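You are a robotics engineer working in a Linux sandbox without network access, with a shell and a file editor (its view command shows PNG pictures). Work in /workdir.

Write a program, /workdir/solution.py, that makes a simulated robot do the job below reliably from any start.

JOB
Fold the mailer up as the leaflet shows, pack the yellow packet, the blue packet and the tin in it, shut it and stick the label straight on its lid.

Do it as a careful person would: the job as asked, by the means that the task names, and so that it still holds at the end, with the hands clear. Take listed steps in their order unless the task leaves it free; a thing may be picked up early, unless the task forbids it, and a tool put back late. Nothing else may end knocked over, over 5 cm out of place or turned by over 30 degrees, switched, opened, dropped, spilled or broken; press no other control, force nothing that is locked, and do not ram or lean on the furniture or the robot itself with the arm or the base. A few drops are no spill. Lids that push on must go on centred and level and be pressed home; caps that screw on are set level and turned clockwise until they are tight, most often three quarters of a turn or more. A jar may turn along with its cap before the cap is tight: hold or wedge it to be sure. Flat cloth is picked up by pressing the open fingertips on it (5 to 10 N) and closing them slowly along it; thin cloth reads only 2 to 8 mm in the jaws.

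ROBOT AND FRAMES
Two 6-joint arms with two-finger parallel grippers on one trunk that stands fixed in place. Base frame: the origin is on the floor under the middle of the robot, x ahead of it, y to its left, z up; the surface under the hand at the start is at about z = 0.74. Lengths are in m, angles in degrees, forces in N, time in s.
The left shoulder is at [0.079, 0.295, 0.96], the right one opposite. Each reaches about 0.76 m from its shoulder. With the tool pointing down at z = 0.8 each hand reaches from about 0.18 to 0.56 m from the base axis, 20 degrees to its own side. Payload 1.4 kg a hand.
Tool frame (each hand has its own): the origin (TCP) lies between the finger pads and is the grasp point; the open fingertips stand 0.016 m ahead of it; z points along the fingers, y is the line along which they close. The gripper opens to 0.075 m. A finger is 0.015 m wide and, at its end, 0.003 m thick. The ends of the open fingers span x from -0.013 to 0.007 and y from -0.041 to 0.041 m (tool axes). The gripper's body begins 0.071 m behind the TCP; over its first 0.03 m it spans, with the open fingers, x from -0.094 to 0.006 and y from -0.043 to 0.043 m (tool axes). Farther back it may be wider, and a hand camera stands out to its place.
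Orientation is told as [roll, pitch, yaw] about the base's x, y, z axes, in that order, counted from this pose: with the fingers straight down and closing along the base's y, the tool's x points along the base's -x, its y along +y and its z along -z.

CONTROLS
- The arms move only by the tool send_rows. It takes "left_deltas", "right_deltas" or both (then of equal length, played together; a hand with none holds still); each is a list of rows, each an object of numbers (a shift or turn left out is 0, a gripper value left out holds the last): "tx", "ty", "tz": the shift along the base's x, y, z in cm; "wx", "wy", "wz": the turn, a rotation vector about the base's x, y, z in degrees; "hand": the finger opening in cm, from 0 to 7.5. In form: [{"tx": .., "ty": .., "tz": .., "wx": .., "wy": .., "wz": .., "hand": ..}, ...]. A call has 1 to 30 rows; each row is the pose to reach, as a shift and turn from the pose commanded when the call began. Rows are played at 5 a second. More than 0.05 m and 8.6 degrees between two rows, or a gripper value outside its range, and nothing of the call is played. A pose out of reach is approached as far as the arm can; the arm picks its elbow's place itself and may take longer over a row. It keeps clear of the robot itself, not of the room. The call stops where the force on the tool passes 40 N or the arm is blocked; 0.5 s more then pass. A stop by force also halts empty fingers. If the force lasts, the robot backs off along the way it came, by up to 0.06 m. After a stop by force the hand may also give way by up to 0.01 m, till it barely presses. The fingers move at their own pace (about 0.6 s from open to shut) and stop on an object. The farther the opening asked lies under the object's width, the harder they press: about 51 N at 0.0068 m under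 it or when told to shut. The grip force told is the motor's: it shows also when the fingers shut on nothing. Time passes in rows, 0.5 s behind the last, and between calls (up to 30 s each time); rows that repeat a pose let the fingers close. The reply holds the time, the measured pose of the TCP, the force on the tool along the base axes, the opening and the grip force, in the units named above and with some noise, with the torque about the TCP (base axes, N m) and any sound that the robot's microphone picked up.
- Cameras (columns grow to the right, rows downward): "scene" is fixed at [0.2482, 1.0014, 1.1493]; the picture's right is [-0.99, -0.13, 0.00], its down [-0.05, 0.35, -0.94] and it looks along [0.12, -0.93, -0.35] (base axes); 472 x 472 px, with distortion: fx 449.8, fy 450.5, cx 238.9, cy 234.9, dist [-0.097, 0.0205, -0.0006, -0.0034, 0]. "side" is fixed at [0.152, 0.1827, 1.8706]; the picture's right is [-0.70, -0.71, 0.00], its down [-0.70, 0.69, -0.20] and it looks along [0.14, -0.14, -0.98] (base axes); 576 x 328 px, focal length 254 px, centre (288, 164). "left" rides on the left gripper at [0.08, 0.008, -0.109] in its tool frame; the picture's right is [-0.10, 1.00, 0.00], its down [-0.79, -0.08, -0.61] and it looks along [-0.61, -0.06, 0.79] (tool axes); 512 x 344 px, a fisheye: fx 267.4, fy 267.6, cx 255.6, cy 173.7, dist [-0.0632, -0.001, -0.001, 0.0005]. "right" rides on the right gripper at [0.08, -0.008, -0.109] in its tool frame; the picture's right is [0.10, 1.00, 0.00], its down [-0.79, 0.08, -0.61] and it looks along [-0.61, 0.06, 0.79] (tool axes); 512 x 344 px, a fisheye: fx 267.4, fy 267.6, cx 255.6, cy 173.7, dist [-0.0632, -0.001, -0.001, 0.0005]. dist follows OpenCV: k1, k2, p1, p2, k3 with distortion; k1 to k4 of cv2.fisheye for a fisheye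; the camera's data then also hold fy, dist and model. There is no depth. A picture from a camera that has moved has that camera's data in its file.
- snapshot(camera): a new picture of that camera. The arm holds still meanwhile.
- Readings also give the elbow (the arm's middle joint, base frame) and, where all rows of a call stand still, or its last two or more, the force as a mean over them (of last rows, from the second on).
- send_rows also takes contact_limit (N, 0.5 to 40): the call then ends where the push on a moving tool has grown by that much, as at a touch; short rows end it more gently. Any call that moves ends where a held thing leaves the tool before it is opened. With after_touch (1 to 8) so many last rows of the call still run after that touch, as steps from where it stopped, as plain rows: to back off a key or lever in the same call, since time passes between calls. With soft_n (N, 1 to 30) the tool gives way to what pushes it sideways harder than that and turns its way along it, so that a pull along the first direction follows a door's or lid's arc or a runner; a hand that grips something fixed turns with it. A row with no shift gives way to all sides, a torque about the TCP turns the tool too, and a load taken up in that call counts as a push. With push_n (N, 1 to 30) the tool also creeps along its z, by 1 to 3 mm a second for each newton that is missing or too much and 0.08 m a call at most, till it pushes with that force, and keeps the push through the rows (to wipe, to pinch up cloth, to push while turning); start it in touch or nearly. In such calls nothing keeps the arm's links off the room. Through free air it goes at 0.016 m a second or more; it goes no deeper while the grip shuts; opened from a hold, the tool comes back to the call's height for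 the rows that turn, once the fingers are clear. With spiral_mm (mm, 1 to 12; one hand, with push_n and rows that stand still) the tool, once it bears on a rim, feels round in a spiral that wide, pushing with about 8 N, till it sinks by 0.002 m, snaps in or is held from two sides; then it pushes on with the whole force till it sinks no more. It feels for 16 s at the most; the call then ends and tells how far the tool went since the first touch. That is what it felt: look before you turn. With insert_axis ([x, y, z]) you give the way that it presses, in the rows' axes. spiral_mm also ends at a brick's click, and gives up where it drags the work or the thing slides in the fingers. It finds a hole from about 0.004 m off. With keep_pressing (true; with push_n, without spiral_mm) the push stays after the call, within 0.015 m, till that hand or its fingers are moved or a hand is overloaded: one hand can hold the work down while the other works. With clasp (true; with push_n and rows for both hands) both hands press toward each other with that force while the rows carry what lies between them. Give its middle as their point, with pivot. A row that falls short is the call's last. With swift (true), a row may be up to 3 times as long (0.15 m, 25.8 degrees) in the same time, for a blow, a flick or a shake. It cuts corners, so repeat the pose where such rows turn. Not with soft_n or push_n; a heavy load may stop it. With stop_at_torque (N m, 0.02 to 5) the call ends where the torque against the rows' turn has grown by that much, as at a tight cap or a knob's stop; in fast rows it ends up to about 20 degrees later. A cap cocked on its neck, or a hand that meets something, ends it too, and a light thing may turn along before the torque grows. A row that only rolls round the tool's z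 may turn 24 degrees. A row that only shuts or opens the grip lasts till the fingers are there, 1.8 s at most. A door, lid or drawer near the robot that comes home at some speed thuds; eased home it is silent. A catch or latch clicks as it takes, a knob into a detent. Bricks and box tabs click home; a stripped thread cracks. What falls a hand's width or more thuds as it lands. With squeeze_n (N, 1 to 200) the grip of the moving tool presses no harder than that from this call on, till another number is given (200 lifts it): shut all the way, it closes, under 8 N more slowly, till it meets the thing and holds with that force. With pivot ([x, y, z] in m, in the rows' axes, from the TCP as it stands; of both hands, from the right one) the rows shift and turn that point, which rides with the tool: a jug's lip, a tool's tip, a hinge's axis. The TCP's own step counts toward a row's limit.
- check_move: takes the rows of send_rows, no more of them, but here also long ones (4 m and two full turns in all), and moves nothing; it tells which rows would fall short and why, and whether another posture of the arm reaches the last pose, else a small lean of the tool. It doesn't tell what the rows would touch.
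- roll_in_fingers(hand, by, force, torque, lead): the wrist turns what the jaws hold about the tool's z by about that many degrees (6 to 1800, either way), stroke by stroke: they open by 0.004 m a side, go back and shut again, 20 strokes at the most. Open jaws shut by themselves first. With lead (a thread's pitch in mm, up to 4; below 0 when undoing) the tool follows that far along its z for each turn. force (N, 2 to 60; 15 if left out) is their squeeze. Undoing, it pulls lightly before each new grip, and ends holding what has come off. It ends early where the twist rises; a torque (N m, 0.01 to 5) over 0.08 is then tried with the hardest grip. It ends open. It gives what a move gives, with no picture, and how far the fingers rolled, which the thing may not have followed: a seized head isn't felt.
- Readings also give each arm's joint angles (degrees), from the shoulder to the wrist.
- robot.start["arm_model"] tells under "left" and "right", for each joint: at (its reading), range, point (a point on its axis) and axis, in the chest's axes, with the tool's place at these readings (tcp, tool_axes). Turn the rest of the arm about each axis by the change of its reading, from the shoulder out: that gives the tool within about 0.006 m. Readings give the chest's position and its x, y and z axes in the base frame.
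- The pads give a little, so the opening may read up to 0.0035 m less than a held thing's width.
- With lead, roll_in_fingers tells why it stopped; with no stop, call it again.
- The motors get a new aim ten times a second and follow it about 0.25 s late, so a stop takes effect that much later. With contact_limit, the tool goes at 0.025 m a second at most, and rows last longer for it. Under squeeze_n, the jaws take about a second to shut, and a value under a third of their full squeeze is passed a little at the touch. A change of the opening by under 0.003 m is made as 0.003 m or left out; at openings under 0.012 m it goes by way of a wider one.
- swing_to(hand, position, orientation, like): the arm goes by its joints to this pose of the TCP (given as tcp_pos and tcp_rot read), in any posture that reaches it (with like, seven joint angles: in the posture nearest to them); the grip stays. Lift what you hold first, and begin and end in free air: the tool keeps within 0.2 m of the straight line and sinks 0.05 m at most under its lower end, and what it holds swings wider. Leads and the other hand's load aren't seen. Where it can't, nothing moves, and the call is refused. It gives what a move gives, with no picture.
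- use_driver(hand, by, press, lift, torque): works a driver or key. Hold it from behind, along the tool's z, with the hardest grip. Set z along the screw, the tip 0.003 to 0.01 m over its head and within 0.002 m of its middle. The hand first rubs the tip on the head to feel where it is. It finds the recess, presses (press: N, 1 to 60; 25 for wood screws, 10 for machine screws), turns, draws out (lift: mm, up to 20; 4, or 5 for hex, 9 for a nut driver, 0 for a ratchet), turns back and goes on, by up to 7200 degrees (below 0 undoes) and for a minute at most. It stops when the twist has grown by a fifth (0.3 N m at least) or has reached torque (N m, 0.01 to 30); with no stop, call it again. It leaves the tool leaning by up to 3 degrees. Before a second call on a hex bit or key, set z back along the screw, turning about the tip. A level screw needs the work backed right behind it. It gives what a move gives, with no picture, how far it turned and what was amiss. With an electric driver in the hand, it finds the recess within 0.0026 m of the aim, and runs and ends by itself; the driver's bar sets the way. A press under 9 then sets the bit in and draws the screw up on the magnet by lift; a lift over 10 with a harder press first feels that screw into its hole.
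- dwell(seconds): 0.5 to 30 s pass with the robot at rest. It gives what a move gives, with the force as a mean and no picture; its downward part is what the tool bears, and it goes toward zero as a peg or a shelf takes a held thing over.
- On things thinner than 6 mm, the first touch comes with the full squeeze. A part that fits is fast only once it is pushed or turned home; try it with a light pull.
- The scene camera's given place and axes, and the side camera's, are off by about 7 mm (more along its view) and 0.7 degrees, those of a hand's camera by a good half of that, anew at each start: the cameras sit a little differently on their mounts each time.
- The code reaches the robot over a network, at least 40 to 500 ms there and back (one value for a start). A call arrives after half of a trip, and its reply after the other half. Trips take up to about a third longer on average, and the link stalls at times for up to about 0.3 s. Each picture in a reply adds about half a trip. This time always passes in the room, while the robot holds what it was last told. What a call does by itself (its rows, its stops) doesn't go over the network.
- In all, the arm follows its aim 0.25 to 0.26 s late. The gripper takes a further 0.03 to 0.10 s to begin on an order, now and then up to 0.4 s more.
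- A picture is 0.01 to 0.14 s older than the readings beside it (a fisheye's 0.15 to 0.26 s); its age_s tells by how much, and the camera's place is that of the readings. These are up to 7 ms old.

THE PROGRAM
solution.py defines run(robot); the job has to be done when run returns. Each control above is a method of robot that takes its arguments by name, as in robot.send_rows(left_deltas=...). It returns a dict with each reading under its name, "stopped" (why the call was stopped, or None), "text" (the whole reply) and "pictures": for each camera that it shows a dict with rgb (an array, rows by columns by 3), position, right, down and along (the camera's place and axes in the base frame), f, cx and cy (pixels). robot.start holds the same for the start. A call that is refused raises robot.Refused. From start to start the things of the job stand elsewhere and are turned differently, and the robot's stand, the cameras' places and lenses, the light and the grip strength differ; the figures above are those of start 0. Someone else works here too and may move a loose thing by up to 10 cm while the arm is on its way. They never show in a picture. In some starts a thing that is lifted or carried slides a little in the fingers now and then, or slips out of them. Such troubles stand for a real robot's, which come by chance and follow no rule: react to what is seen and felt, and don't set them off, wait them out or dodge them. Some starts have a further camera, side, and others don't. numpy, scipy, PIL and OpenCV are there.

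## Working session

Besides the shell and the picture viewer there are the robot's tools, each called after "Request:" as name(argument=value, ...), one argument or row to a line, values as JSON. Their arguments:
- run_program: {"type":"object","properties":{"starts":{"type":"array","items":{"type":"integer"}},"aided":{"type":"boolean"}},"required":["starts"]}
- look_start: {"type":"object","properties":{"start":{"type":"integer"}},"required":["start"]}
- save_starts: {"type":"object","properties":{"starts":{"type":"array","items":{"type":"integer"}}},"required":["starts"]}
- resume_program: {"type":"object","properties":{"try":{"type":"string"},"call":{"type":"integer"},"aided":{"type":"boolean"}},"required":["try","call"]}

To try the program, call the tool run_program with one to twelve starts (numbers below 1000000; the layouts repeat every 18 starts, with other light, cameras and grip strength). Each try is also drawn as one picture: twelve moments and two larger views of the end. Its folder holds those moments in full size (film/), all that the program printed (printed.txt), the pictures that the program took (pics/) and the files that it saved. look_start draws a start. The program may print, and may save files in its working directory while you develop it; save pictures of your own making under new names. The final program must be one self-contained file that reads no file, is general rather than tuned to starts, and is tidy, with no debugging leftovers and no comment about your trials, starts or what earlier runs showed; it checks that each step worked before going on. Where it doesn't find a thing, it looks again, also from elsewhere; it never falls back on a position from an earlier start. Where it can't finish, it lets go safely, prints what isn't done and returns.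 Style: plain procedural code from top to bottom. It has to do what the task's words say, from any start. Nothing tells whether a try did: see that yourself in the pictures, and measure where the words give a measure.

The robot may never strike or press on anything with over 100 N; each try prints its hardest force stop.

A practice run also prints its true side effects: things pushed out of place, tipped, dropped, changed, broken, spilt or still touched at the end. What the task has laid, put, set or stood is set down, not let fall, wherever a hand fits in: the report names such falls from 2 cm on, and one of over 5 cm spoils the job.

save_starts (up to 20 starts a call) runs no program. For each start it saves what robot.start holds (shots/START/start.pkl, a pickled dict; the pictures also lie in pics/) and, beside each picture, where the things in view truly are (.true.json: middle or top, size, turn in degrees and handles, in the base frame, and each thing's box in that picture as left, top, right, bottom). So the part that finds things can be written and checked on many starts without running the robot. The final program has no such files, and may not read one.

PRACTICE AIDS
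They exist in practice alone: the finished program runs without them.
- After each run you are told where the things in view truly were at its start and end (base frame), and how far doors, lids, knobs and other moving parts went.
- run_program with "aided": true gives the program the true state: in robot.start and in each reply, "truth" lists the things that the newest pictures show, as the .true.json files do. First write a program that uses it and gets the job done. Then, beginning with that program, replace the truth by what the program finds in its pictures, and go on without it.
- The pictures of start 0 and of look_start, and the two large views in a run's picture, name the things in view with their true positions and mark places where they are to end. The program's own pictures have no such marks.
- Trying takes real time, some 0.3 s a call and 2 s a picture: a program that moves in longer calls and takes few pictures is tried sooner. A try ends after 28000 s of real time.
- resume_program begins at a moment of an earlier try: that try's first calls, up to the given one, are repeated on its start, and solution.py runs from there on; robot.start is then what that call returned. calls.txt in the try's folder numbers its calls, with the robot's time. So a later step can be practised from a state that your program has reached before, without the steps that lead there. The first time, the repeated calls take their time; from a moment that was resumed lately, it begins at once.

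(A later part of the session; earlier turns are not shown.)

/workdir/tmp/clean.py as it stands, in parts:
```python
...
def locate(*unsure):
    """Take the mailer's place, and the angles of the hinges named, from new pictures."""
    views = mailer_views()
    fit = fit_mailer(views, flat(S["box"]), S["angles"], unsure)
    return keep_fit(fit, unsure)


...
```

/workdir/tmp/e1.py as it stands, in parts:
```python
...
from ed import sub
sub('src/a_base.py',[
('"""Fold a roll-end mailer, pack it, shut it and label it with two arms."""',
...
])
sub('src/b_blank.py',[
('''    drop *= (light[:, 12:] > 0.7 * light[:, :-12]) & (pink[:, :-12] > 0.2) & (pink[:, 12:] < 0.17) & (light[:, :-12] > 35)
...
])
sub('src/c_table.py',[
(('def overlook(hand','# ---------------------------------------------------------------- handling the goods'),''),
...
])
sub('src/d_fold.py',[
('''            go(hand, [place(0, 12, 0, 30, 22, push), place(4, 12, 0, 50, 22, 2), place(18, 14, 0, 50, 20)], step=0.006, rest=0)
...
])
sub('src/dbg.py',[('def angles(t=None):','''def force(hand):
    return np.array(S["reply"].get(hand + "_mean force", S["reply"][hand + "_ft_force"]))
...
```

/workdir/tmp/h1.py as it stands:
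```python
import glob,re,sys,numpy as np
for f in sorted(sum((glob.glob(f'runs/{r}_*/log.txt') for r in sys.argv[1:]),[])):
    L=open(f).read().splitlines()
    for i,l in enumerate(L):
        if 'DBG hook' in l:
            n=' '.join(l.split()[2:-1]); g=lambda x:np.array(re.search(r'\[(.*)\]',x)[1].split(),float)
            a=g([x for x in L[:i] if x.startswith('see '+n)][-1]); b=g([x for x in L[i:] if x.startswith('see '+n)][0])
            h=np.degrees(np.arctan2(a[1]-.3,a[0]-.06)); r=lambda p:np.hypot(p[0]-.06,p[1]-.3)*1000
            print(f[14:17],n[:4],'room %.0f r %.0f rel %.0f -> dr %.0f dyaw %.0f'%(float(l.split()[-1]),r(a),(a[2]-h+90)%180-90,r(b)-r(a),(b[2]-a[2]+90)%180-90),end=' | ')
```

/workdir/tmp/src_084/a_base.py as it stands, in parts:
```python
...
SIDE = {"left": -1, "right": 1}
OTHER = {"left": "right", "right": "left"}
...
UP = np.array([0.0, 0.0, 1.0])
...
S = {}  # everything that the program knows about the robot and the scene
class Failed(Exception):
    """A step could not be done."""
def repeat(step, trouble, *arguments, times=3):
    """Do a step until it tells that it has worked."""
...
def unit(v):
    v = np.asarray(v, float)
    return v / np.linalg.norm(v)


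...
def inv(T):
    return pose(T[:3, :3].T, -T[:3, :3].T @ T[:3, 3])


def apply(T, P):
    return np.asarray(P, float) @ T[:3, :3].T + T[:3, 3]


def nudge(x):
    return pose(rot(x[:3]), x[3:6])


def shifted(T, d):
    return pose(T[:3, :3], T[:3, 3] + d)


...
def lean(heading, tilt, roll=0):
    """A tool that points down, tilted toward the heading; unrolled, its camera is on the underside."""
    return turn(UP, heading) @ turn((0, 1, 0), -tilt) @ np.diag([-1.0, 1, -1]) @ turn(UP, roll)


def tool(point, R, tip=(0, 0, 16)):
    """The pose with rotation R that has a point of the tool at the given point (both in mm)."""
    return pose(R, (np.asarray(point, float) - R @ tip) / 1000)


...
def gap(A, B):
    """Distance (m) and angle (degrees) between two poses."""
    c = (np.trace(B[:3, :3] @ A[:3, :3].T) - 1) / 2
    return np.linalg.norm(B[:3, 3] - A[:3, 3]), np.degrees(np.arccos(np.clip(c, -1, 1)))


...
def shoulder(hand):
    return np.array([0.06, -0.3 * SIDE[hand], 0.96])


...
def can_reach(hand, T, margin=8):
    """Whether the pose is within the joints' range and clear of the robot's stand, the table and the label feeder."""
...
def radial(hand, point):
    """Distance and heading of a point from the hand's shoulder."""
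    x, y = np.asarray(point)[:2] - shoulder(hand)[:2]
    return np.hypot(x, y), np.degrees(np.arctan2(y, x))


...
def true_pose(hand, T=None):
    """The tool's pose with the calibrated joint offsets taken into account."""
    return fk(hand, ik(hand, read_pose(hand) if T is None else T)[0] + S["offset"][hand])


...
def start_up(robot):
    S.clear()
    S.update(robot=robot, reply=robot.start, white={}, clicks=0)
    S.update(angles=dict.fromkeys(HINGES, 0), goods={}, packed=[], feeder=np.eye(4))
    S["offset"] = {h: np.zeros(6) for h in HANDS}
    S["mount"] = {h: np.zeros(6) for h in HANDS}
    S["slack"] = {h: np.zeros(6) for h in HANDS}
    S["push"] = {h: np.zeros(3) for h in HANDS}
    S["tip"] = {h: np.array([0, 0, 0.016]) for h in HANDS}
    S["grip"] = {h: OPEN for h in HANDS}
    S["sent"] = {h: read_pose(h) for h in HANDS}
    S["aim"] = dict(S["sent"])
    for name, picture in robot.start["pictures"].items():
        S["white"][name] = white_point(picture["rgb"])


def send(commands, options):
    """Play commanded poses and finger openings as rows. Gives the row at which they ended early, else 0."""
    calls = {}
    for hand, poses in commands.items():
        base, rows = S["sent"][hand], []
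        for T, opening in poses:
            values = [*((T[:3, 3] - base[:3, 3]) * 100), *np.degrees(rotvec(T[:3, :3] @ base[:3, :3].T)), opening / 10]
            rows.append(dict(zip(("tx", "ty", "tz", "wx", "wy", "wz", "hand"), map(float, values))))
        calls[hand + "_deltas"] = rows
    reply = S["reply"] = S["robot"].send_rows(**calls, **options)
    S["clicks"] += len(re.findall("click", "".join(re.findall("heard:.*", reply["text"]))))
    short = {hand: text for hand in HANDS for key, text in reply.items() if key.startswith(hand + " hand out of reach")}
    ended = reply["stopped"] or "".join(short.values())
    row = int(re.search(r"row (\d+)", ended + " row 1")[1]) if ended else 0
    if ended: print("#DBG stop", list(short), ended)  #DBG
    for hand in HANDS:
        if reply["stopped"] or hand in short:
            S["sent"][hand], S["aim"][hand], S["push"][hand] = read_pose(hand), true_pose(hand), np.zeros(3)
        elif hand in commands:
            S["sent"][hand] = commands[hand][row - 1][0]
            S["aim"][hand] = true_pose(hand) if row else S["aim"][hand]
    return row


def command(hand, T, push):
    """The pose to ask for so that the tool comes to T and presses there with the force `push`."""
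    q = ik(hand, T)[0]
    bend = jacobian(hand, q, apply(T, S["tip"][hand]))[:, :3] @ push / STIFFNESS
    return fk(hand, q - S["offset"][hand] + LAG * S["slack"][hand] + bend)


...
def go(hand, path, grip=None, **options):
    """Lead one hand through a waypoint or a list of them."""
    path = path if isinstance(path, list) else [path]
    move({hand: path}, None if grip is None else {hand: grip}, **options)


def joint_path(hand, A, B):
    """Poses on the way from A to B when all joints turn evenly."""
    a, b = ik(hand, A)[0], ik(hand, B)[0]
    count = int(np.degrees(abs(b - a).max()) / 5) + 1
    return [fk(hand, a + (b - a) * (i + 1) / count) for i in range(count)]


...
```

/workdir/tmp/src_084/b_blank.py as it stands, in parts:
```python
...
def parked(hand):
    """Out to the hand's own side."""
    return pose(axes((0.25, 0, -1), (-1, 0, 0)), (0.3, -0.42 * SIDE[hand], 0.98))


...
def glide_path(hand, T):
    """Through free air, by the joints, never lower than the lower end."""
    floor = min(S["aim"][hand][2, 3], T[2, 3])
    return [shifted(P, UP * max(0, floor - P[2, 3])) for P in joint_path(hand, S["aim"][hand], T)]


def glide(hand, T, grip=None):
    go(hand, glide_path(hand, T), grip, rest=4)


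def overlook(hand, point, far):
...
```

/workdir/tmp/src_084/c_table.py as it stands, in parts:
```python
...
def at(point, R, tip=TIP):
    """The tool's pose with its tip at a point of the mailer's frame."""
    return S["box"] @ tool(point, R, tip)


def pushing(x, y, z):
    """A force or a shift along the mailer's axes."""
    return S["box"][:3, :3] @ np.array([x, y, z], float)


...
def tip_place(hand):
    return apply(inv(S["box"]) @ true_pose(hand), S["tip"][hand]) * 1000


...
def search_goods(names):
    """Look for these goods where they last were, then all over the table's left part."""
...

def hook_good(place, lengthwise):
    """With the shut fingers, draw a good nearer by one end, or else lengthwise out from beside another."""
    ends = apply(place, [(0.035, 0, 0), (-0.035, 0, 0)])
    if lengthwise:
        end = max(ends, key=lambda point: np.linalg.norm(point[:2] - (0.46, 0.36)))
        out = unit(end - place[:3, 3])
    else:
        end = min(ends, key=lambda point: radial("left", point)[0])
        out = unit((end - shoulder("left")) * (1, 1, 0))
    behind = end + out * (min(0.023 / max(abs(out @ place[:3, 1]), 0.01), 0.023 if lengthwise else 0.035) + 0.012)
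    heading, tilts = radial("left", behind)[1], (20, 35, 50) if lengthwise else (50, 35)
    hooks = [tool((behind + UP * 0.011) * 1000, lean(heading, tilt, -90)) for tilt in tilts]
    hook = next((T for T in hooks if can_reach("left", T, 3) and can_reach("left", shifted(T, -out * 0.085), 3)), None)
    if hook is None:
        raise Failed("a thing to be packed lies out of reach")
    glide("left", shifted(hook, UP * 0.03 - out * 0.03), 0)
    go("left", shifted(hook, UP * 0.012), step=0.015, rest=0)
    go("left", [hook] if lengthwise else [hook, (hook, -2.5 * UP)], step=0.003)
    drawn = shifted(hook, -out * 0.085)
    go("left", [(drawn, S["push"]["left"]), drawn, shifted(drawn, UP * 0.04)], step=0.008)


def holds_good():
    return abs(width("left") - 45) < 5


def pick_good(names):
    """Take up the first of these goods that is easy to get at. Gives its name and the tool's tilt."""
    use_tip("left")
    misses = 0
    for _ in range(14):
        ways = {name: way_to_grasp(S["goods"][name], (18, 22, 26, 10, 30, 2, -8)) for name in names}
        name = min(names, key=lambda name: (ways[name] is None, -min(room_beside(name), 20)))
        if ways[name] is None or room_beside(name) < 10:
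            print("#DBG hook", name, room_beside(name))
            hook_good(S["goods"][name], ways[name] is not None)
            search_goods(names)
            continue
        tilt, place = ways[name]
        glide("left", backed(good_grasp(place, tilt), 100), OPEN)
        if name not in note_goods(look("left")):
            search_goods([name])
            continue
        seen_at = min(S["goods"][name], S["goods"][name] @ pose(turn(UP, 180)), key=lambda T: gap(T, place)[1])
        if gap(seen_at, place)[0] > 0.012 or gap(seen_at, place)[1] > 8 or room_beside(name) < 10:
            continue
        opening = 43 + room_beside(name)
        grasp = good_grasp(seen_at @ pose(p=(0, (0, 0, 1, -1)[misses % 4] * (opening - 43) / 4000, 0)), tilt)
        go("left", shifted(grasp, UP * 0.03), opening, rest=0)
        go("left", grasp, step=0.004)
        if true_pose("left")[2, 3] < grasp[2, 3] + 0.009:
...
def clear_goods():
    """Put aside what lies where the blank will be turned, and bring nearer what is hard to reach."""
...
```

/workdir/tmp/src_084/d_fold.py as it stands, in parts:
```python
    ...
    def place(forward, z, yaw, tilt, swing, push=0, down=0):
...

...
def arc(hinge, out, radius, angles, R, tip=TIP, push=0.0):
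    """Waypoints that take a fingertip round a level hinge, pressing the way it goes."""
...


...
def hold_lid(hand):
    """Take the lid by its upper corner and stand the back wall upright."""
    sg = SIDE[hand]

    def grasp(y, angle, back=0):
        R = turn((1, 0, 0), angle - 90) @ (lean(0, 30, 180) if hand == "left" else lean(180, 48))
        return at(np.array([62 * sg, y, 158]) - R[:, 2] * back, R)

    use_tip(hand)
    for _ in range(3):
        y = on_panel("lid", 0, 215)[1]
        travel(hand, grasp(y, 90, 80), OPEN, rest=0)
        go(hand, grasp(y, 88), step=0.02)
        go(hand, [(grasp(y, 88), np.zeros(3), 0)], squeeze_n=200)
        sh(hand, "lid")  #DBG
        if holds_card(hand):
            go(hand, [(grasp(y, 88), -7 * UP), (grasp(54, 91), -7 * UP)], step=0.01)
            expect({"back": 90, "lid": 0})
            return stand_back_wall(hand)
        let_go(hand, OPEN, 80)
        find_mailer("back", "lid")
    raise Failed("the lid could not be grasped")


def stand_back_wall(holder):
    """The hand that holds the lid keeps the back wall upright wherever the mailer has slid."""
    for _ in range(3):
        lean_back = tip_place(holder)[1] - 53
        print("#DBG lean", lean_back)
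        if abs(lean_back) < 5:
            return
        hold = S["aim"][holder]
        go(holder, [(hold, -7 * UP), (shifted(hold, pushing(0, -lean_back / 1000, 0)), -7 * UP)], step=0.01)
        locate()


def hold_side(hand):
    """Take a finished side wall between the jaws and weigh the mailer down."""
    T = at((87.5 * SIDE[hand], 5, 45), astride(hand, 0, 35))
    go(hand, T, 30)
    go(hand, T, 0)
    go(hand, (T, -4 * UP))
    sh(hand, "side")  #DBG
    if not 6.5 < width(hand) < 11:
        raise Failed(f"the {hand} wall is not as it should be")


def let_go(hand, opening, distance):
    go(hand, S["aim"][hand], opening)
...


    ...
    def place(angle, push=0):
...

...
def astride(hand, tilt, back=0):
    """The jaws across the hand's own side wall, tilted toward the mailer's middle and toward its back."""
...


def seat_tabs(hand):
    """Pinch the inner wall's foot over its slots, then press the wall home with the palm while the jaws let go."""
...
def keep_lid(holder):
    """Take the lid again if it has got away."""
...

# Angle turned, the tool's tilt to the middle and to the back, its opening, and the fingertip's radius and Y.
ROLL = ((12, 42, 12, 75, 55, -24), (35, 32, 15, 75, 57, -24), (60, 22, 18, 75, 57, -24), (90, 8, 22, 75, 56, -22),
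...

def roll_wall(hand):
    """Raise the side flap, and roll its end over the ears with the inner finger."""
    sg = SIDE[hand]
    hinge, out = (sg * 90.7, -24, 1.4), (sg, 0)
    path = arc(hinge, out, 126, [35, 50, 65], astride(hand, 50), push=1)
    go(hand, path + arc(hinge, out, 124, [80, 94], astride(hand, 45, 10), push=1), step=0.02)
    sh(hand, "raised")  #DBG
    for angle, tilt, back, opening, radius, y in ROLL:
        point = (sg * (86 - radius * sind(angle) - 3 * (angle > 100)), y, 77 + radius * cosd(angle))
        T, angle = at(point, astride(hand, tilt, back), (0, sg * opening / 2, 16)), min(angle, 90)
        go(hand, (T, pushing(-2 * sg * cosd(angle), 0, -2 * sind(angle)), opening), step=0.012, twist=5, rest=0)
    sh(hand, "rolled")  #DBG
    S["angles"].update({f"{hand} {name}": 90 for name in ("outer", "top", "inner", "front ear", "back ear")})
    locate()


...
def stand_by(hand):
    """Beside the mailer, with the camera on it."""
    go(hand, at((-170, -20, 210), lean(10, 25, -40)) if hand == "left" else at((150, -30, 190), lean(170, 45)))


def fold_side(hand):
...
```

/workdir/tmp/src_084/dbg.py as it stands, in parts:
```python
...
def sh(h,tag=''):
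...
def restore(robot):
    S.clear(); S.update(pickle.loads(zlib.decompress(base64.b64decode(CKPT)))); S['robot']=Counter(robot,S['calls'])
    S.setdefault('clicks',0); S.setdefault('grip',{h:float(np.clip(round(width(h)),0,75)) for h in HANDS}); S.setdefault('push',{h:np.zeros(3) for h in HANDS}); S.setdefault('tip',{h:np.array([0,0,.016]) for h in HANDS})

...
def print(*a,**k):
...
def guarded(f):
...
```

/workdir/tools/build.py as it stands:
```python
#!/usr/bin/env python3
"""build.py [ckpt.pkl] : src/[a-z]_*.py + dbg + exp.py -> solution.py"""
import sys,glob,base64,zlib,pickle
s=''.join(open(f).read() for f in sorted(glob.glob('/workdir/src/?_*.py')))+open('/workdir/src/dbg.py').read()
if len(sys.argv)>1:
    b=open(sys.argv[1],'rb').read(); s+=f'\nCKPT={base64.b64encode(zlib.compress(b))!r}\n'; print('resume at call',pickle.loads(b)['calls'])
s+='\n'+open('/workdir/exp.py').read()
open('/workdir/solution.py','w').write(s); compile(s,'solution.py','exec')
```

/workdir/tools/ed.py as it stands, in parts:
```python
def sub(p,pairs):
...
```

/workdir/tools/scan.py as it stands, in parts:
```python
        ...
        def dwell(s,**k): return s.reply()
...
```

```bash
cd /workdir
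cat > tmp/e2.py <<'EOF'
import sys; sys.path.insert(0,'tools')
from ed import sub
sub('src/a_base.py',[
('white={}, clicks=0)','white={}, clicks=0, halted=set())'),
('''true_pose(hand), np.zeros(3)
        elif hand in commands''','''true_pose(hand), np.zeros(3)
            S["halted"].add(hand)
        elif hand in commands'''),
('def joint_path(hand, A, B):','''def settle(hand):
    """After a stop the commanded pose is known only roughly: take it anew from where the hand rests in free air."""
    if hand in S["halted"]:
        S["halted"].remove(hand)
        S["reply"] = S["robot"].dwell(seconds=1)
        goal, S["aim"][hand] = S["aim"][hand], true_pose(hand)
        print("#DBG settle", hand, apply(inv(S["sent"][hand]), command(hand, S["aim"][hand], np.zeros(3))[:3, 3]) * 1000)
        S["sent"][hand] = command(hand, S["aim"][hand], np.zeros(3))
        go(hand, goal, rest=4)


def joint_path(hand, A, B):'''),
])
sub('src/b_blank.py',[('''    go(hand, glide_path(hand, T), grip, rest=4)
''','''    go(hand, glide_path(hand, T), grip, rest=4)
    settle(hand)
''')])
sub('src/d_fold.py',[
('''else at((150, -30, 190), lean(170, 45)))
''','''else at((150, -30, 190), lean(170, 45)))
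    settle(hand)
'''),
('tip_place(holder)[1] - 53','tip_place(holder)[1] - 55'),
('abs(lean_back) < 5','abs(lean_back) < 3.5'),
('(grasp(54, 91), -7 * UP)]','(grasp(55, 91), -7 * UP)]'),
(('''        hold = S["aim"][holder]
        go(holder, [(hold''','def hold_side'),'''        shift_lid(holder, -lean_back)


'''),
('def stand_back_wall(holder):','''def shift_lid(holder, back):
    """Lead the held lid so many mm backward."""
    hold = S["aim"][holder]
    go(holder, [(hold, -7 * UP), (shifted(hold, pushing(0, back / 1000, 0)), -7 * UP)], step=0.01)
    locate()


def stand_back_wall(holder):'''),
(('def roll_wall(hand):','    for angle, tilt, back, opening'),'''def roll_wall(hand):
    """Roll the upright side flap's end over the ears with the inner finger."""
    sg = SIDE[hand]
'''),
("# Angle turned, the tool's tilt",'''def raise_flap(hand):
    """Stand the side flap up. Its edge passes close by the lid's wing, so the lid is drawn back if the two meet."""
    hinge, out, R = (SIDE[hand] * 90.7, -24, 1.4), (SIDE[hand], 0), astride(hand, 50)
    go(hand, arc(hinge, out, 126, [35, 50, 65], R, push=1) + arc(hinge, out, 124, [80], astride(hand, 45, 10), push=1),
       step=0.02)
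    sh(hand, "rising")  #DBG
    if gap(S["aim"][hand], true_pose(hand))[0] > 0.014:
        go(hand, arc(hinge, out, 126, [65, 50, 35], R), step=0.02)
        locate()
        shift_lid(OTHER[hand], 6)
        return False
    go(hand, arc(hinge, out, 124, [94], astride(hand, 45, 10), push=1), step=0.02)
    sh(hand, "raised")  #DBG
    return True


# Angle turned, the tool's tilt'''),
('''    roll_wall(hand)
''','''    repeat(raise_flap, f"the {hand} side flap could not be raised", hand)
    roll_wall(hand)
'''),
])
sub('src/c_table.py',[
(('def hook_good(place','def holds_good'),'''def hook_good(place, lengthwise):
    """With the shut fingers, draw a good nearer, or else lengthwise out from beside another."""
    middle, ends = place[:3, 3], apply(place, [(0.035, 0, 0), (-0.035, 0, 0)])
    near, far = sorted(ends, key=lambda point: radial("left", point)[0])
    out = unit((near - shoulder("left")) * (1, 1, 0))
    slant = abs(out @ place[:3, 1])
    ways = [(near + out * (0.023 / max(slant, 0.66) + 0.012), out, tilt, 2.5 if slant > 0.55 else 5) for tilt in (50, 35)]
    if lengthwise:
        far = max(ends, key=lambda point: np.linalg.norm(point[:2] - (0.46, 0.36)))
        ways = [(2 * far - middle, unit(far - middle), tilt, 0) for tilt in (20, 35, 50)]
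    elif slant < 0.55:  # the fingers would slide along its side, so they go behind its far end if they can
        ways = [(2 * far - middle, unit(far - middle), tilt, 2.5) for tilt in (35, 50)] + ways
    for behind, out, tilt, load in ways:
        hook = tool((behind + UP * 0.011) * 1000, lean(radial("left", behind)[1], tilt, -90))
        drawn = shifted(hook, -out * 0.085)
        if can_reach("left", hook, 3) and can_reach("left", drawn, 3):
            print("#DBG way", slant, tilt, load)
            glide("left", shifted(hook, UP * 0.03 - out * 0.03), 0)
            go("left", shifted(hook, UP * 0.012), step=0.015, rest=0)
            go("left", [hook, (hook, -load * UP)], step=0.003)
            go("left", [(drawn, -load * UP), drawn, shifted(drawn, UP * 0.04)], step=0.008)
            return
    raise Failed("a thing to be packed lies out of reach")


'''),
])
sub('src/dbg.py',[("S.setdefault('clicks',0);","S.setdefault('clicks',0); S.setdefault('halted',set());")])
EOF
python3 tmp/e2.py; python3 tools/final.py tmp/clean.py; awk 'length>120 {print FNR": "$0}' tmp/clean.py; grep -h "^CK" runs/084_start201/log.txt | head -3;  grep -h "^CK r" runs/084_start227/log.txt; cat > tmp/h2.py <<'EOF'
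import sys; sys.path.insert(0,'tmp')
import clean as C, numpy as np
C.S.update(offset={h:np.zeros(6) for h in C.HANDS},feeder=np.eye(4))
for tilt in (20,35,50,60):
    print(tilt,max(r for r in np.arange(.4,.8,.005) if C.can_reach('left',C.tool(np.array([60+r*1000,300,751]),C.lean(0,tilt,-90)),3)))
EOF
python3 tmp/h2.py
```

```text
undefined set()
unused set()
2162 lines; >120: 1 max 122
no docstring: ['start_up']
1100:     ways = [(near + out * (0.023 / max(slant, 0.66) + 0.012), out, tilt, 2.5 if slant > 0.55 else 5) for tilt in (50, 35)]
CK calibrate 42
CK set_out 47
CK clear_goods 126
CK rears 275
CK rrolled 293
CK rside 325
20 0.6150000000000002
35 0.6750000000000003
50 0.7200000000000003
60 0.7400000000000003
```

```bash
cd /workdir; python3 - <<'EOF'
import sys; sys.path.insert(0,'tools')
from ed import sub
sub('src/c_table.py',[('''    ways = [(near + out * (0.023 / max(slant, 0.66) + 0.012), out, tilt, 2.5 if slant > 0.55 else 5) for tilt in (50, 35)]
''','''    beside = near + out * (0.023 / max(slant, 0.66) + 0.012)
    ways = [(beside, out, tilt, 2.5 if slant > 0.55 else 5) for tilt in (50, 35)]
''')])
EOF
cat > exp.py <<'EOF'
def body():
    clear_goods()
    for h,d in (('left',(.004,-.003,-.007)),('right',(-.002,.004,-.008))):
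        glide(h,shifted(parked(h),(0.05,0,0))); sh(h,'before')
        S['sent'][h]=S['sent'][h]@nudge(np.r_[0.01,0.015,0,d]); S['halted'].add(h)
        glide(h,parked(h)); sh(h,'settled')
        glide(h,shifted(parked(h),(0.05,0,0))); sh(h,'after')
def run(robot):
    restore(robot); guarded(body)
EOF
python3 tools/build.py runs/084_start201/ck_set_out.pkl
```

```text
resume at call 47
```

Request:
resume_program(
  try="084_start201",
  call=47,
  aided=true,
)

```text
start 201: the program ran to its end; ended at 278 s after 73 calls; force stops 0; side effects: none; picture: runs/085_start201/film.png
truly, at the start (base frame, m): mailer middle [0.441, -0.024, 0.741], turned -92.0 degrees; packet middle [0.436, 0.342, 0.748], turned -122.0 degrees; mailer inside top [0.445, -0.024, 0.743], turned -92.0 degrees; packet middle [0.651, 0.35, 0.748], turned 132.0 degrees; tin middle [0.702, 0.217, 0.748], turned -32.0 degrees; label middle [0.467, -0.389, 0.815], turned -78.0 degrees; mailer right front ear middle [0.347, -0.132, 0.741], turned to -0.0 degrees (shut 90.0, open 0.0); mailer front wall middle [0.351, -0.021, 0.741], turned to -0.0 degrees (shut 90.0, open 0.0); mailer right outer wall middle [0.436, -0.152, 0.741], turned to -0.0 degrees (shut 90.0, open 0.0); mailer right wall top middle [0.434, -0.191, 0.741], turned to 0.0 degrees (shut 90.0, open 0.0); mailer right inner wall middle [0.433, -0.231, 0.741], turned to 0.0 degrees (shut 90.0, open 0.0); mailer left front ear middle [0.356, 0.091, 0.741], turned to -0.0 degrees (shut 90.0, open 0.0); mailer right back ear middle [0.526, -0.139, 0.741], turned to 0.0 degrees (shut 90.0, open 0.0); mailer left wall top middle [0.447, 0.143, 0.741], turned to 0.0 degrees (shut 90.0, open 0.0);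 mailer left inner wall middle [0.448, 0.182, 0.741], turned to 0.0 degrees (shut 90.0, open 0.0); mailer back wall middle [0.531, -0.028, 0.741], turned to -0.0 degrees (shut 90.0, open 0.0)
truly, at the end (base frame, m): mailer middle [0.441, -0.024, 0.741], turned -92.0 degrees; packet middle [0.421, 0.51, 0.748], turned -107.0 degrees; mailer inside top [0.445, -0.024, 0.743], turned -92.0 degrees; packet middle [0.501, 0.509, 0.748], turned -107.0 degrees; tin middle [0.579, 0.506, 0.748], turned 72.0 degrees; label middle [0.467, -0.389, 0.815], turned -78.0 degrees; label feeder middle [0.504, -0.381, 0.777], turned -78.0 degrees; mailer right inner wall middle [0.433, -0.231, 0.741], turned to 0.0 degrees (shut 90.0, open 0.0); mailer left inner wall middle [0.448, 0.182, 0.741], turned to 0.0 degrees (shut 90.0, open 0.0); mailer right wall top middle [0.434, -0.191, 0.741], turned to 0.0 degrees (shut 90.0, open 0.0); mailer left wall top middle [0.447, 0.143, 0.741], turned to 0.0 degrees (shut 90.0, open 0.0); mailer right outer wall middle [0.436, -0.152, 0.741], turned to -0.0 degrees (shut 90.0, open 0.0); mailer right front ear middle [0.347, -0.132, 0.741], turned to -0.0 degrees (shut 90.0, open 0.0); mailer left outer wall middle [0.446, 0.103, 0.741], turned to -0.0 degrees (shut 90.0, open 0.0); mailer left front ear middle [0.356, 0.091, 0.741], turned to -0.0 degrees (shut 90.0, open 0.0); mailer right back ear middle [0.526, -0.139, 0.741], turned to 0.0 degrees (shut 90.0, open 0.0)
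truly, parts that move: mailer right front ear turns from 90 (shut) to 0 (open) degrees: -0 at the start, -0 to -0 on the way, -0 at the end; mailer front wall turns from 90 (shut) to 0 (open) degrees: -0 at the start, -0 to -0 on the way, -0 at the end; mailer right outer wall turns from 90 (shut) to 0 (open) degrees: -0 at the start, -0 to -0 on the way, -0 at the end; mailer right wall top turns from 90 (shut) to 0 (open) degrees: 0 at the start, 0 to 0 on the way, 0 at the end; mailer right inner wall turns from 90 (shut) to 0 (open) degrees: 0 at the start, 0 to 0 on the way, 0 at the end; mailer left front ear turns from 90 (shut) to 0 (open) degrees: -0 at the start, -0 to -0 on the way, -0 at the end; mailer right back ear turns from 90 (shut) to 0 (open) degrees: 0 at the start, 0 to 0 on the way, 0 at the end; mailer left wall top turns from 90 (shut) to 0 (open) degrees: 0 at the start, 0 to 0 on the way, 0 at the end
```

```bash
cd /workdir; python3 tmp/h1.py 085; echo; grep -E "DBG way|settle|before|after" runs/085_start201/log.txt | cut -c1-100
cat > exp.py <<'EOF'
def body():
    hand,holder='right','left'
    repeat(lift_flap, "x", hand)
    keep_lid(holder)
    print('lean',tip_place(holder)[1]-55)
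    shift_lid(holder,-3)
    print('lean',tip_place(holder)[1]-55)
    repeat(raise_flap,'raise',hand)
    print('lean',tip_place(holder)[1]-55)
    roll_wall(hand); seat_tabs(hand)
    let_go(holder, 45, 70)
    stand_by(holder)
def run(robot):
    restore(robot); guarded(body)
EOF
python3 tools/build.py runs/084_start206/ck_rears.pkl
```

```text
201 blue room 32 r 574 rel -54 -> dr -75 dyaw 1 | 201 tin room 32 r 610 rel -27 -> dr 26 dyaw 1 | 201 tin room 32 r 636 rel -24 -> dr -83 dyaw -1 | 
#DBG way 0.8393466824563695 50 2.5
#DBG way 0.4783670188862381 35 2.5
#DBG way 0.43478001656598203 50 2.5
before l t262 -426,-72,225 e -0,2,0 F 0,-1,-1 w74.9  |441 -24 741 -92 t0
#DBG settle left [-0.9836  1.6544  7.802 ]
settled l t267 -427,-122,225 e -1,2,1 F 0,0,-1 w74.9  |441 -24 741 -92 t0
after l t269 -429,-70,226 e -3,4,2 F 0,-1,-1 w74.9  |441 -24 741 -92 t0
before r t271 415,-78,225 e 0,-0,0 F -1,-1,-1 w74.9  |441 -24 741 -92 t0
#DBG settle right [ 3.1284 -3.2204  8.0974]
settled r t276 413,-127,225 e -1,1,0 F 0,-0,-1 w74.9  |441 -24 741 -92 t0
after r t278 414,-76,225 e -0,2,0 F -0,-1,-1 w74.9  |441 -24 741 -92 t0
resume at call 258
```

Request:
resume_program(
  try="084_start206",
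  call=258,
  aided=true,
)

```text
start 206: the program ran to its end; ended at 620 s after 46 calls; force stops 0; side effects: none; picture: runs/086_start206/film.png
truly, at the start (base frame, m): mailer middle [0.429, 0.017, 0.741], turned -66.0 degrees; packet middle [0.655, 0.414, 0.748], turned -53.0 degrees; mailer inside top [0.433, 0.019, 0.743], turned -66.0 degrees; packet middle [0.39, 0.353, 0.748], turned 107.0 degrees; tin middle [0.636, 0.297, 0.748], turned -7.0 degrees; label middle [0.315, -0.349, 0.815], turned -78.0 degrees; mailer left inner wall middle [0.346, 0.206, 0.741], turned to 0.0 degrees (shut 90.0, open 0.0); mailer front wall middle [0.347, -0.019, 0.741], turned to -0.0 degrees (shut 90.0, open 0.0); mailer right front ear middle [0.392, -0.121, 0.741], turned to -0.0 degrees (shut 90.0, open 0.0); mailer left wall top middle [0.362, 0.17, 0.741], turned to 0.0 degrees (shut 90.0, open 0.0); mailer left outer wall middle [0.378, 0.134, 0.741], turned to -0.0 degrees (shut 90.0, open 0.0); mailer right outer wall middle [0.48, -0.1, 0.741], turned to -0.0 degrees (shut 90.0, open 0.0); mailer left front ear middle [0.303, 0.083, 0.741], turned to -0.0 degrees (shut 90.0, open 0.0); mailer right wall top middle [0.496, -0.136, 0.741], turned to 0.0 degrees (shut 90.0, open 0.0); mailer left back ear middle [0.466, 0.155, 0.741], turned to 0.0 degrees (shut 90.0, open 0.0); mailer right inner wall middle [0.512, -0.172, 0.741], turned to 0.0 degrees (shut 90.0, open 0.0)
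truly, at the end (base frame, m): mailer middle [0.419, 0.174, 0.741], turned -79.0 degrees; packet middle [0.456, 0.545, 0.748], turned 76.0 degrees; mailer inside top [0.422, 0.175, 0.743], turned -79.0 degrees; packet middle [0.299, 0.542, 0.748], turned 76.0 degrees; tin middle [0.376, 0.543, 0.748], turned 76.0 degrees; label middle [0.315, -0.349, 0.815], turned -78.0 degrees; mailer right inner wall middle [0.435, 0.092, 0.779], turned to 89.0 degrees (shut 90.0, open 0.0); mailer right outer wall middle [0.436, 0.085, 0.778], turned to 89.6 degrees (shut 90.0, open 0.0); mailer right back ear middle [0.464, 0.094, 0.776], turned to 89.5 degrees (shut 90.0, open 0.0); mailer right front ear middle [0.405, 0.082, 0.777], turned to 89.5 degrees (shut 90.0, open 0.0); mailer right wall top middle [0.435, 0.088, 0.814], turned to 90.4 degrees (shut 90.0, open 0.0); mailer back wall middle [0.471, 0.185, 0.778], turned to 91.0 degrees (shut 90.0, open 0.0); mailer right lid wing middle [0.49, 0.08, 0.866], turned to -0.8 degrees (shut 90.0, open 0.0); mailer front wall middle [0.364, 0.164, 0.778], turned to 88.0 degrees (shut 90.0, open 0.0); mailer lid middle [0.469, 0.184, 0.867], turned to 0.6 degrees (shut 90.0, open 0.0); mailer left lid wing middle [0.449, 0.289, 0.866], turned to -0.6 degrees (shut 90.0, open 0.0)
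truly, parts that move: mailer left inner wall turns from 90 (shut) to 0 (open) degrees: 0 at the start, 0 to 0 on the way, -0 at the end; mailer front wall turns from 90 (shut) to 0 (open) degrees: -0 at the start, -0 to 141.2 on the way, 88 at the end; mailer right front ear turns from 90 (shut) to 0 (open) degrees: -0 at the start, -12.1 to 166.2 on the way, 89.5 at the end; mailer left wall top turns from 90 (shut) to 0 (open) degrees: 0 at the start, 0 to 0 on the way, 0 at the end; mailer left outer wall turns from 90 (shut) to 0 (open) degrees: -0 at the start, -0.2 to 0.2 on the way, 0.1 at the end; mailer right outer wall turns from 90 (shut) to 0 (open) degrees: -0 at the start, -0.2 to 90.4 on the way, 89.6 at the end; mailer left front ear turns from 90 (shut) to 0 (open) degrees: -0 at the start, -12.1 to 0.1 on the way, -1.1 at the end; mailer right wall top turns from 90 (shut) to 0 (open) degrees: 0 at the start, 0 to 90.9 on the way, 90.4 at the end
```

```bash
cd /workdir; grep -v '^!!' runs/086_start206/log.txt | cut -c1-140 | head -32
```

```text
tilted l t556 -61,49,162 e 3,1,4 F 3,-1,5 w2.1  |413 173 780 -81 t15
under r t560 207,-24,68 e 2,0,2 F 1,1,-0 w0.0 riw=8 rwt=8 row=25 rbe=94 |413 169 741 -81 t0
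LOC 19 t560 share 0.72 doubt 1.2 moved -3,-1,-0 err -1.9,-2.8,0.0 t0 right outer 30(1)/25
lean -6.018679095217664
LOC 20 t563 share 0.72 doubt 1.2 moved -1,-0,0 err -2.4,-3.0,0.2 t0 
lean -6.554713085204099
rising r t568 138,-22,110 e 26,2,-14 F 8,1,1 w0.0 riw=6 rwt=8 row=60 rbe=94 |413 175 741 -81 t0
LOC 21 t570 share 0.72 doubt 1.2 moved -3,2,0 err -0.9,-1.5,0.2 t0 
LOC 22 t574 share 0.70 doubt 1.2 moved 1,0,0 err -0.2,-1.4,0.3 t0 
#DBG again raise ('right',)
rising r t578 109,-24,123 e -3,-0,-0 F 0,3,-0 w0.0 riw=4 rwt=4 row=80 rbe=94 |413 174 741 -81 t0
raised r t580 79,-23,128 e -3,1,3 F 2,-2,0 w0.0 riw=7 rwt=9 rbe=94 fw=83 |413 174 741 -81 t0
lean -5.153101756968724
rolled r t591 81,3,22 e 0,-9,-8 F -4,1,-1 w29.7 riw=71 rbe=94 fw=84 |415 174 741 -80 t0
LOC 23 t591 share 0.73 doubt 1.0 moved 1,4,1 err 0.8,0.2,0.6 t0 
pinched t596 w8.4 90.1 67.8 112.2 X84.7 z3.2 F2,-2,3 e1,-2,-2 |418 175 -79 t0
LOC 24 t596 share 0.66 doubt 1.1 moved -4,3,0 err -2.7,0.1,-0.0 t0 
eased t600 w9.3 90.3 68.4 111.6 X84.7 z3.1 F2,-4,3 e1,-4,5 |418 174 -79 t0
press 10 t603 w9.3 90.3 78.7 101.5 X84.6 z1.9 F2,-4,10 e-1,-5,1 |418 174 -79 t0
press 18 t605 w9.3 90.3 80.7 99.6 X84.7 z1.7 F2,-3,19 e-1,-6,-2 |418 174 -79 t0
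press 18 t607 w20.4 89.7 82.8 97.6 X84.8 z1.5 F1,-3,17 e-4,-5,-2 |418 174 -79 t0
press 23 t609 w20.4 89.8 90.6 89.7 X84.6 z0.6 F2,-3,22 e-5,-6,-4 |418 174 -79 t0
off t612 w24.3 89.6 90.5 89.0 X83.5 z0.7 F-0,-0,-0 e-2,3,2 |419 174 -79 t0
```

```bash
cd /workdir; python3 - <<'EOF'
import sys; sys.path.insert(0,'tools')
from ed import sub
sub('src/c_table.py',[('''            hook_good(S["goods"][name], ways''','''            search_goods([name])
            hook_good(S["goods"][name], ways''')])
EOF
python3 tools/final.py; cp -r src tmp/src_087; grep -n "print\|DBG\|checkpoint\| sh(\|open(" solution.py
```

```text
undefined set()
unused set()
2164 lines; >120: 0 max 120
no docstring: ['start_up']
2159:            print(f"Stopped because {trouble}. Not done: {', '.join(name for name, _ in STEPS[i:])}.")
2164:    print("The mailer is folded, packed, shut and labelled.")
```

Request:
run_program(
  starts=[234,235,236,237,238,239,242,243,246,247,248,249],
)

```text
start 234: the program ran to its end; ended at 1072 s after 569 calls; force stops 0; side effects: none; picture: runs/087_start234/film.png
truly, at the start (base frame, m): mailer middle [0.37, -0.064, 0.741], turned -26.0 degrees; packet middle [0.37, 0.46, 0.748], turned -127.0 degrees; mailer inside top [0.372, -0.061, 0.743], turned -26.0 degrees; packet middle [0.317, 0.224, 0.748], turned 11.0 degrees; tin middle [0.525, 0.387, 0.748], turned 108.0 degrees; label middle [0.346, -0.384, 0.815], turned -119.0 degrees; mailer left outer wall middle [0.256, -0.008, 0.741], turned to -0.0 degrees (shut 90.0, open 0.0); mailer left front ear middle [0.231, -0.095, 0.741], turned to -0.0 degrees (shut 90.0, open 0.0); mailer left wall top middle [0.22, 0.009, 0.741], turned to -0.0 degrees (shut 90.0, open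 0.0); mailer front wall middle [0.331, -0.145, 0.741], turned to 0.0 degrees (shut 90.0, open 0.0); mailer left back ear middle [0.31, 0.065, 0.741], turned to 0.0 degrees (shut 90.0, open 0.0); mailer left inner wall middle [0.185, 0.027, 0.741], turned to -0.0 degrees (shut 90.0, open 0.0); mailer back wall middle [0.41, 0.017, 0.741], turned to -0.0 degrees (shut 90.0, open 0.0); mailer left lid wing middle [0.354, 0.143, 0.741], turned to 0.0 degrees (shut 90.0, open 0.0); mailer right front ear middle [0.431, -0.194, 0.741], turned to -0.0 degrees (shut 90.0, open 0.0); mailer right outer wall middle [0.485, -0.121, 0.741], turned to -0.0 degrees (shut 90.0, open 0.0)
truly, at the end (base frame, m): mailer middle [0.454, -0.051, 0.741], turned -81.0 degrees; packet middle [0.451, -0.05, 0.751], turned 102.0 degrees; mailer inside top [0.458, -0.05, 0.743], turned -81.0 degrees; packet middle [0.451, -0.046, 0.767], turned -79.0 degrees; tin middle [0.449, -0.047, 0.783], turned -79.0 degrees; label middle [0.457, -0.067, 0.814], turned -81.0 degrees; label feeder middle [0.379, -0.402, 0.777], turned -119.0 degrees; mailer right wall top middle [0.468, -0.138, 0.815], turned to 89.6 degrees (shut 90.0, open 0.0); mailer right outer wall middle [0.468, -0.141, 0.778], turned to 89.6 degrees (shut 90.0, open 0.0); mailer right inner wall middle [0.467, -0.134, 0.779], turned to 89.8 degrees (shut 90.0, open 0.0); mailer right lid wing middle [0.468, -0.125, 0.785], turned to 97.9 degrees (shut 90.0, open 0.0); mailer right back ear middle [0.497, -0.133, 0.776], turned to 89.5 degrees (shut 90.0, open 0.0); mailer front wall middle [0.4, -0.059, 0.778], turned to 89.3 degrees (shut 90.0, open 0.0); mailer tuck flap middle [0.403, -0.059, 0.777], turned to 88.2 degrees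 (shut 90.0, open 0.0); mailer lid middle [0.454, -0.051, 0.812], turned to 91.5 degrees (shut 90.0, open 0.0); mailer left wall top middle [0.44, 0.036, 0.815], turned to 87.7 degrees (shut 90.0, open 0.0)
truly, parts that move: mailer left outer wall turns from 90 (shut) to 0 (open) degrees: -0 at the start, -0.2 to 90.4 on the way, 89.6 at the end; mailer left front ear turns from 90 (shut) to 0 (open) degrees: -0 at the start, -12.5 to 165.6 on the way, 89.5 at the end; mailer left wall top turns from 90 (shut) to 0 (open) degrees: -0 at the start, -0 to 99.3 on the way, 87.7 at the end; mailer front wall turns from 90 (shut) to 0 (open) degrees: 0 at the start, 0 to 141.6 on the way, 89.3 at the end; mailer left back ear turns from 90 (shut) to 0 (open) degrees: 0 at the start, -8.3 to 163.4 on the way, 89.5 at the end; mailer left inner wall turns from 90 (shut) to 0 (open) degrees: -0 at the start, -0 to 111.7 on the way, 91.6 at the end; mailer back wall turns from 90 (shut) to 0 (open) degrees: -0 at the start, -0 to 140.3 on the way, 91 at the end; mailer left lid wing turns from 90 (shut) to 0 (open) degrees: 0 at the start, -1 to 159.1 on the way, 91.2 at the end
The mailer is folded, packed, shut and labelled.

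start 235: the program ran to its end; ended at 1160 s after 586 calls; force stops 0; side effects: none; picture: runs/087_start235/film.png
truly, at the start (base frame, m): mailer middle [0.428, -0.019, 0.741], turned 129.0 degrees; packet middle [0.575, 0.229, 0.748], turned 47.0 degrees; mailer inside top [0.425, -0.021, 0.743], turned 129.0 degrees; packet middle [0.498, 0.407, 0.748], turned -64.0 degrees; tin middle [0.38, 0.412, 0.748], turned 82.0 degrees; label middle [0.472, -0.419, 0.815], turned -124.0 degrees; label feeder middle [0.503, -0.44, 0.777], turned -124.0 degrees; mailer left lid wing middle [0.357, -0.214, 0.741], turned to 0.0 degrees (shut 90.0, open 0.0); mailer tuck flap middle [0.223, -0.186, 0.741], turned to -0.0 degrees (shut 90.0, open 0.0); mailer left back ear middle [0.429, -0.161, 0.741], turned to 0.0 degrees (shut 90.0, open 0.0); mailer lid middle [0.289, -0.132, 0.741], turned to -0.0 degrees (shut 90.0, open 0.0); mailer left inner wall middle [0.559, -0.178, 0.741], turned to 0.0 degrees (shut 90.0, open 0.0); mailer left wall top middle [0.534, -0.148, 0.741], turned to 0.0 degrees (shut 90.0, open 0.0); mailer left outer wall middle [0.509, -0.117, 0.741], turned to -0.0 degrees (shut 90.0, open 0.0); mailer right inner wall middle [0.297, 0.141, 0.741], turned to 0.0 degrees (shut 90.0, open 0.0)
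truly, at the end (base frame, m): mailer middle [0.451, -0.039, 0.741], turned -65.0 degrees; packet middle [0.446, -0.04, 0.751], turned -63.0 degrees; mailer inside top [0.455, -0.037, 0.743], turned -65.0 degrees; packet middle [0.448, -0.04, 0.767], turned -63.0 degrees; tin middle [0.45, -0.041, 0.783], turned -63.0 degrees; label middle [0.453, -0.048, 0.814], turned -64.0 degrees; label feeder middle [0.503, -0.44, 0.777], turned -124.0 degrees; mailer right front ear middle [0.461, -0.131, 0.777], turned to 89.5 degrees (shut 90.0, open 0.0); mailer right wall top middle [0.489, -0.118, 0.815], turned to 89.7 degrees (shut 90.0, open 0.0); mailer right outer wall middle [0.49, -0.121, 0.778], turned to 89.6 degrees (shut 90.0, open 0.0); mailer right inner wall middle [0.487, -0.115, 0.779], turned to 89.8 degrees (shut 90.0, open 0.0); mailer right lid wing middle [0.486, -0.108, 0.785], turned to 95.2 degrees (shut 90.0, open 0.0); mailer front wall middle [0.402, -0.062, 0.778], turned to 89.3 degrees (shut 90.0, open 0.0); mailer tuck flap middle [0.405, -0.061, 0.777], turned to 88.2 degrees (shut 90.0, open 0.0); mailer right back ear middle [0.515, -0.106, 0.776], turned to 89.5 degrees (shut 90.0, open 0.0); mailer lid middle [0.451, -0.039, 0.812], turned to 91.5 degrees (shut 90.0, open 0.0)
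truly, parts that move: mailer left lid wing turns from 90 (shut) to 0 (open) degrees: 0 at the start, -2.4 to 167.9 on the way, 96.5 at the end; mailer tuck flap turns from 90 (shut) to 0 (open) degrees: -0 at the start, -0 to 136.5 on the way, 88.2 at the end; mailer left back ear turns from 90 (shut) to 0 (open) degrees: 0 at the start, -10.1 to 163.9 on the way, 89.5 at the end; mailer lid turns from 90 (shut) to 0 (open) degrees: -0 at the start, -46.7 to 91.5 on the way, 91.5 at the end; mailer left inner wall turns from 90 (shut) to 0 (open) degrees: 0 at the start, 0 to 110.8 on the way, 91.3 at the end; mailer left wall top turns from 90 (shut) to 0 (open) degrees: 0 at the start, 0 to 99.2 on the way, 88.1 at the end; mailer left outer wall turns from 90 (shut) to 0 (open) degrees: -0 at the start, -0.2 to 90.4 on the way, 89.6 at the end; mailer right inner wall turns from 90 (shut) to 0 (open) degrees: 0 at the start, 0 to 111 on the way, 89.8 at the end
The mailer is folded, packed, shut and labelled.

start 236: the program ran to its end; ended at 1242 s after 621 calls; force stops 0; side effects: none; picture: runs/087_start236/film.png
truly, at the start (base frame, m): mailer middle [0.485, -0.043, 0.741], turned 144.0 degrees; packet middle [0.451, 0.377, 0.748], turned -130.0 degrees; mailer inside top [0.483, -0.046, 0.743], turned 144.0 degrees; packet middle [0.408, 0.208, 0.748], turned 30.0 degrees; tin middle [0.602, 0.389, 0.748], turned 175.0 degrees; label middle [0.406, -0.335, 0.815], turned -126.0 degrees; label feeder middle [0.436, -0.358, 0.777], turned -126.0 degrees; mailer tuck flap middle [0.331, -0.258, 0.741], turned to -0.0 degrees (shut 90.0, open 0.0); mailer left lid wing middle [0.468, -0.25, 0.741], turned to 0.0 degrees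 (shut 90.0, open 0.0); mailer lid middle [0.381, -0.189, 0.741], turned to -0.0 degrees (shut 90.0, open 0.0); mailer right lid wing middle [0.294, -0.127, 0.741], turned to 0.0 degrees (shut 90.0, open 0.0); mailer back wall middle [0.432, -0.117, 0.741], turned to -0.0 degrees (shut 90.0, open 0.0); mailer left back ear middle [0.524, -0.18, 0.741], turned to 0.0 degrees (shut 90.0, open 0.0); mailer right back ear middle [0.342, -0.051, 0.741], turned to 0.0 degrees (shut 90.0, open 0.0)
truly, at the end (base frame, m): mailer middle [0.452, -0.062, 0.741], turned -82.0 degrees; packet middle [0.449, -0.064, 0.751], turned 99.0 degrees; mailer inside top [0.455, -0.061, 0.743], turned -82.0 degrees; packet middle [0.449, -0.062, 0.767], turned -79.0 degrees; tin middle [0.446, -0.06, 0.783], turned 101.0 degrees; label middle [0.457, -0.078, 0.814], turned -82.0 degrees; label feeder middle [0.436, -0.358, 0.777], turned -126.0 degrees; mailer right wall top middle [0.464, -0.149, 0.815], turned to 89.4 degrees (shut 90.0, open 0.0); mailer right front ear middle [0.434, -0.153, 0.777], turned to 89.5 degrees (shut 90.0, open 0.0); mailer right outer wall middle [0.465, -0.152, 0.778], turned to 89.6 degrees (shut 90.0, open 0.0); mailer right inner wall middle [0.464, -0.145, 0.779], turned to 90.0 degrees (shut 90.0, open 0.0); mailer right lid wing middle [0.464, -0.136, 0.785], turned to 99.0 degrees (shut 90.0, open 0.0); mailer right back ear middle [0.493, -0.144, 0.776], turned to 89.5 degrees (shut 90.0, open 0.0); mailer front wall middle [0.398, -0.07, 0.778], turned to 89.3 degrees (shut 90.0, open 0.0); mailer tuck flap middle [0.401, -0.069, 0.777], turned to 88.2 degrees (shut 90.0, open 0.0); mailer lid middle [0.452, -0.062, 0.812], turned to 91.5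 degrees (shut 90.0, open 0.0)
truly, parts that move: mailer tuck flap turns from 90 (shut) to 0 (open) degrees: -0 at the start, -0.3 to 139.9 on the way, 88.2 at the end; mailer left lid wing turns from 90 (shut) to 0 (open) degrees: 0 at the start, -1.2 to 160.7 on the way, 92.5 at the end; mailer lid turns from 90 (shut) to 0 (open) degrees: -0 at the start, -51.5 to 91.5 on the way, 91.5 at the end; mailer right lid wing turns from 90 (shut) to 0 (open) degrees: 0 at the start, 0 to 172 on the way, 99 at the end; mailer back wall turns from 90 (shut) to 0 (open) degrees: -0 at the start, -0 to 139.8 on the way, 91 at the end; mailer left back ear turns from 90 (shut) to 0 (open) degrees: 0 at the start, -7.2 to 171.8 on the way, 89.5 at the end; mailer right back ear turns from 90 (shut) to 0 (open) degrees: 0 at the start, -7.2 to 164.5 on the way, 89.5 at the end; mailer right inner wall turns from 90 (shut) to 0 (open) degrees: 0 at the start, 0 to 110.6 on the way, 90 at the end
The mailer is folded, packed, shut and labelled.

start 237: the program ran to its end; ended at 1110 s after 616 calls; force stops 0; side effects: none; picture: runs/087_start237/film.png
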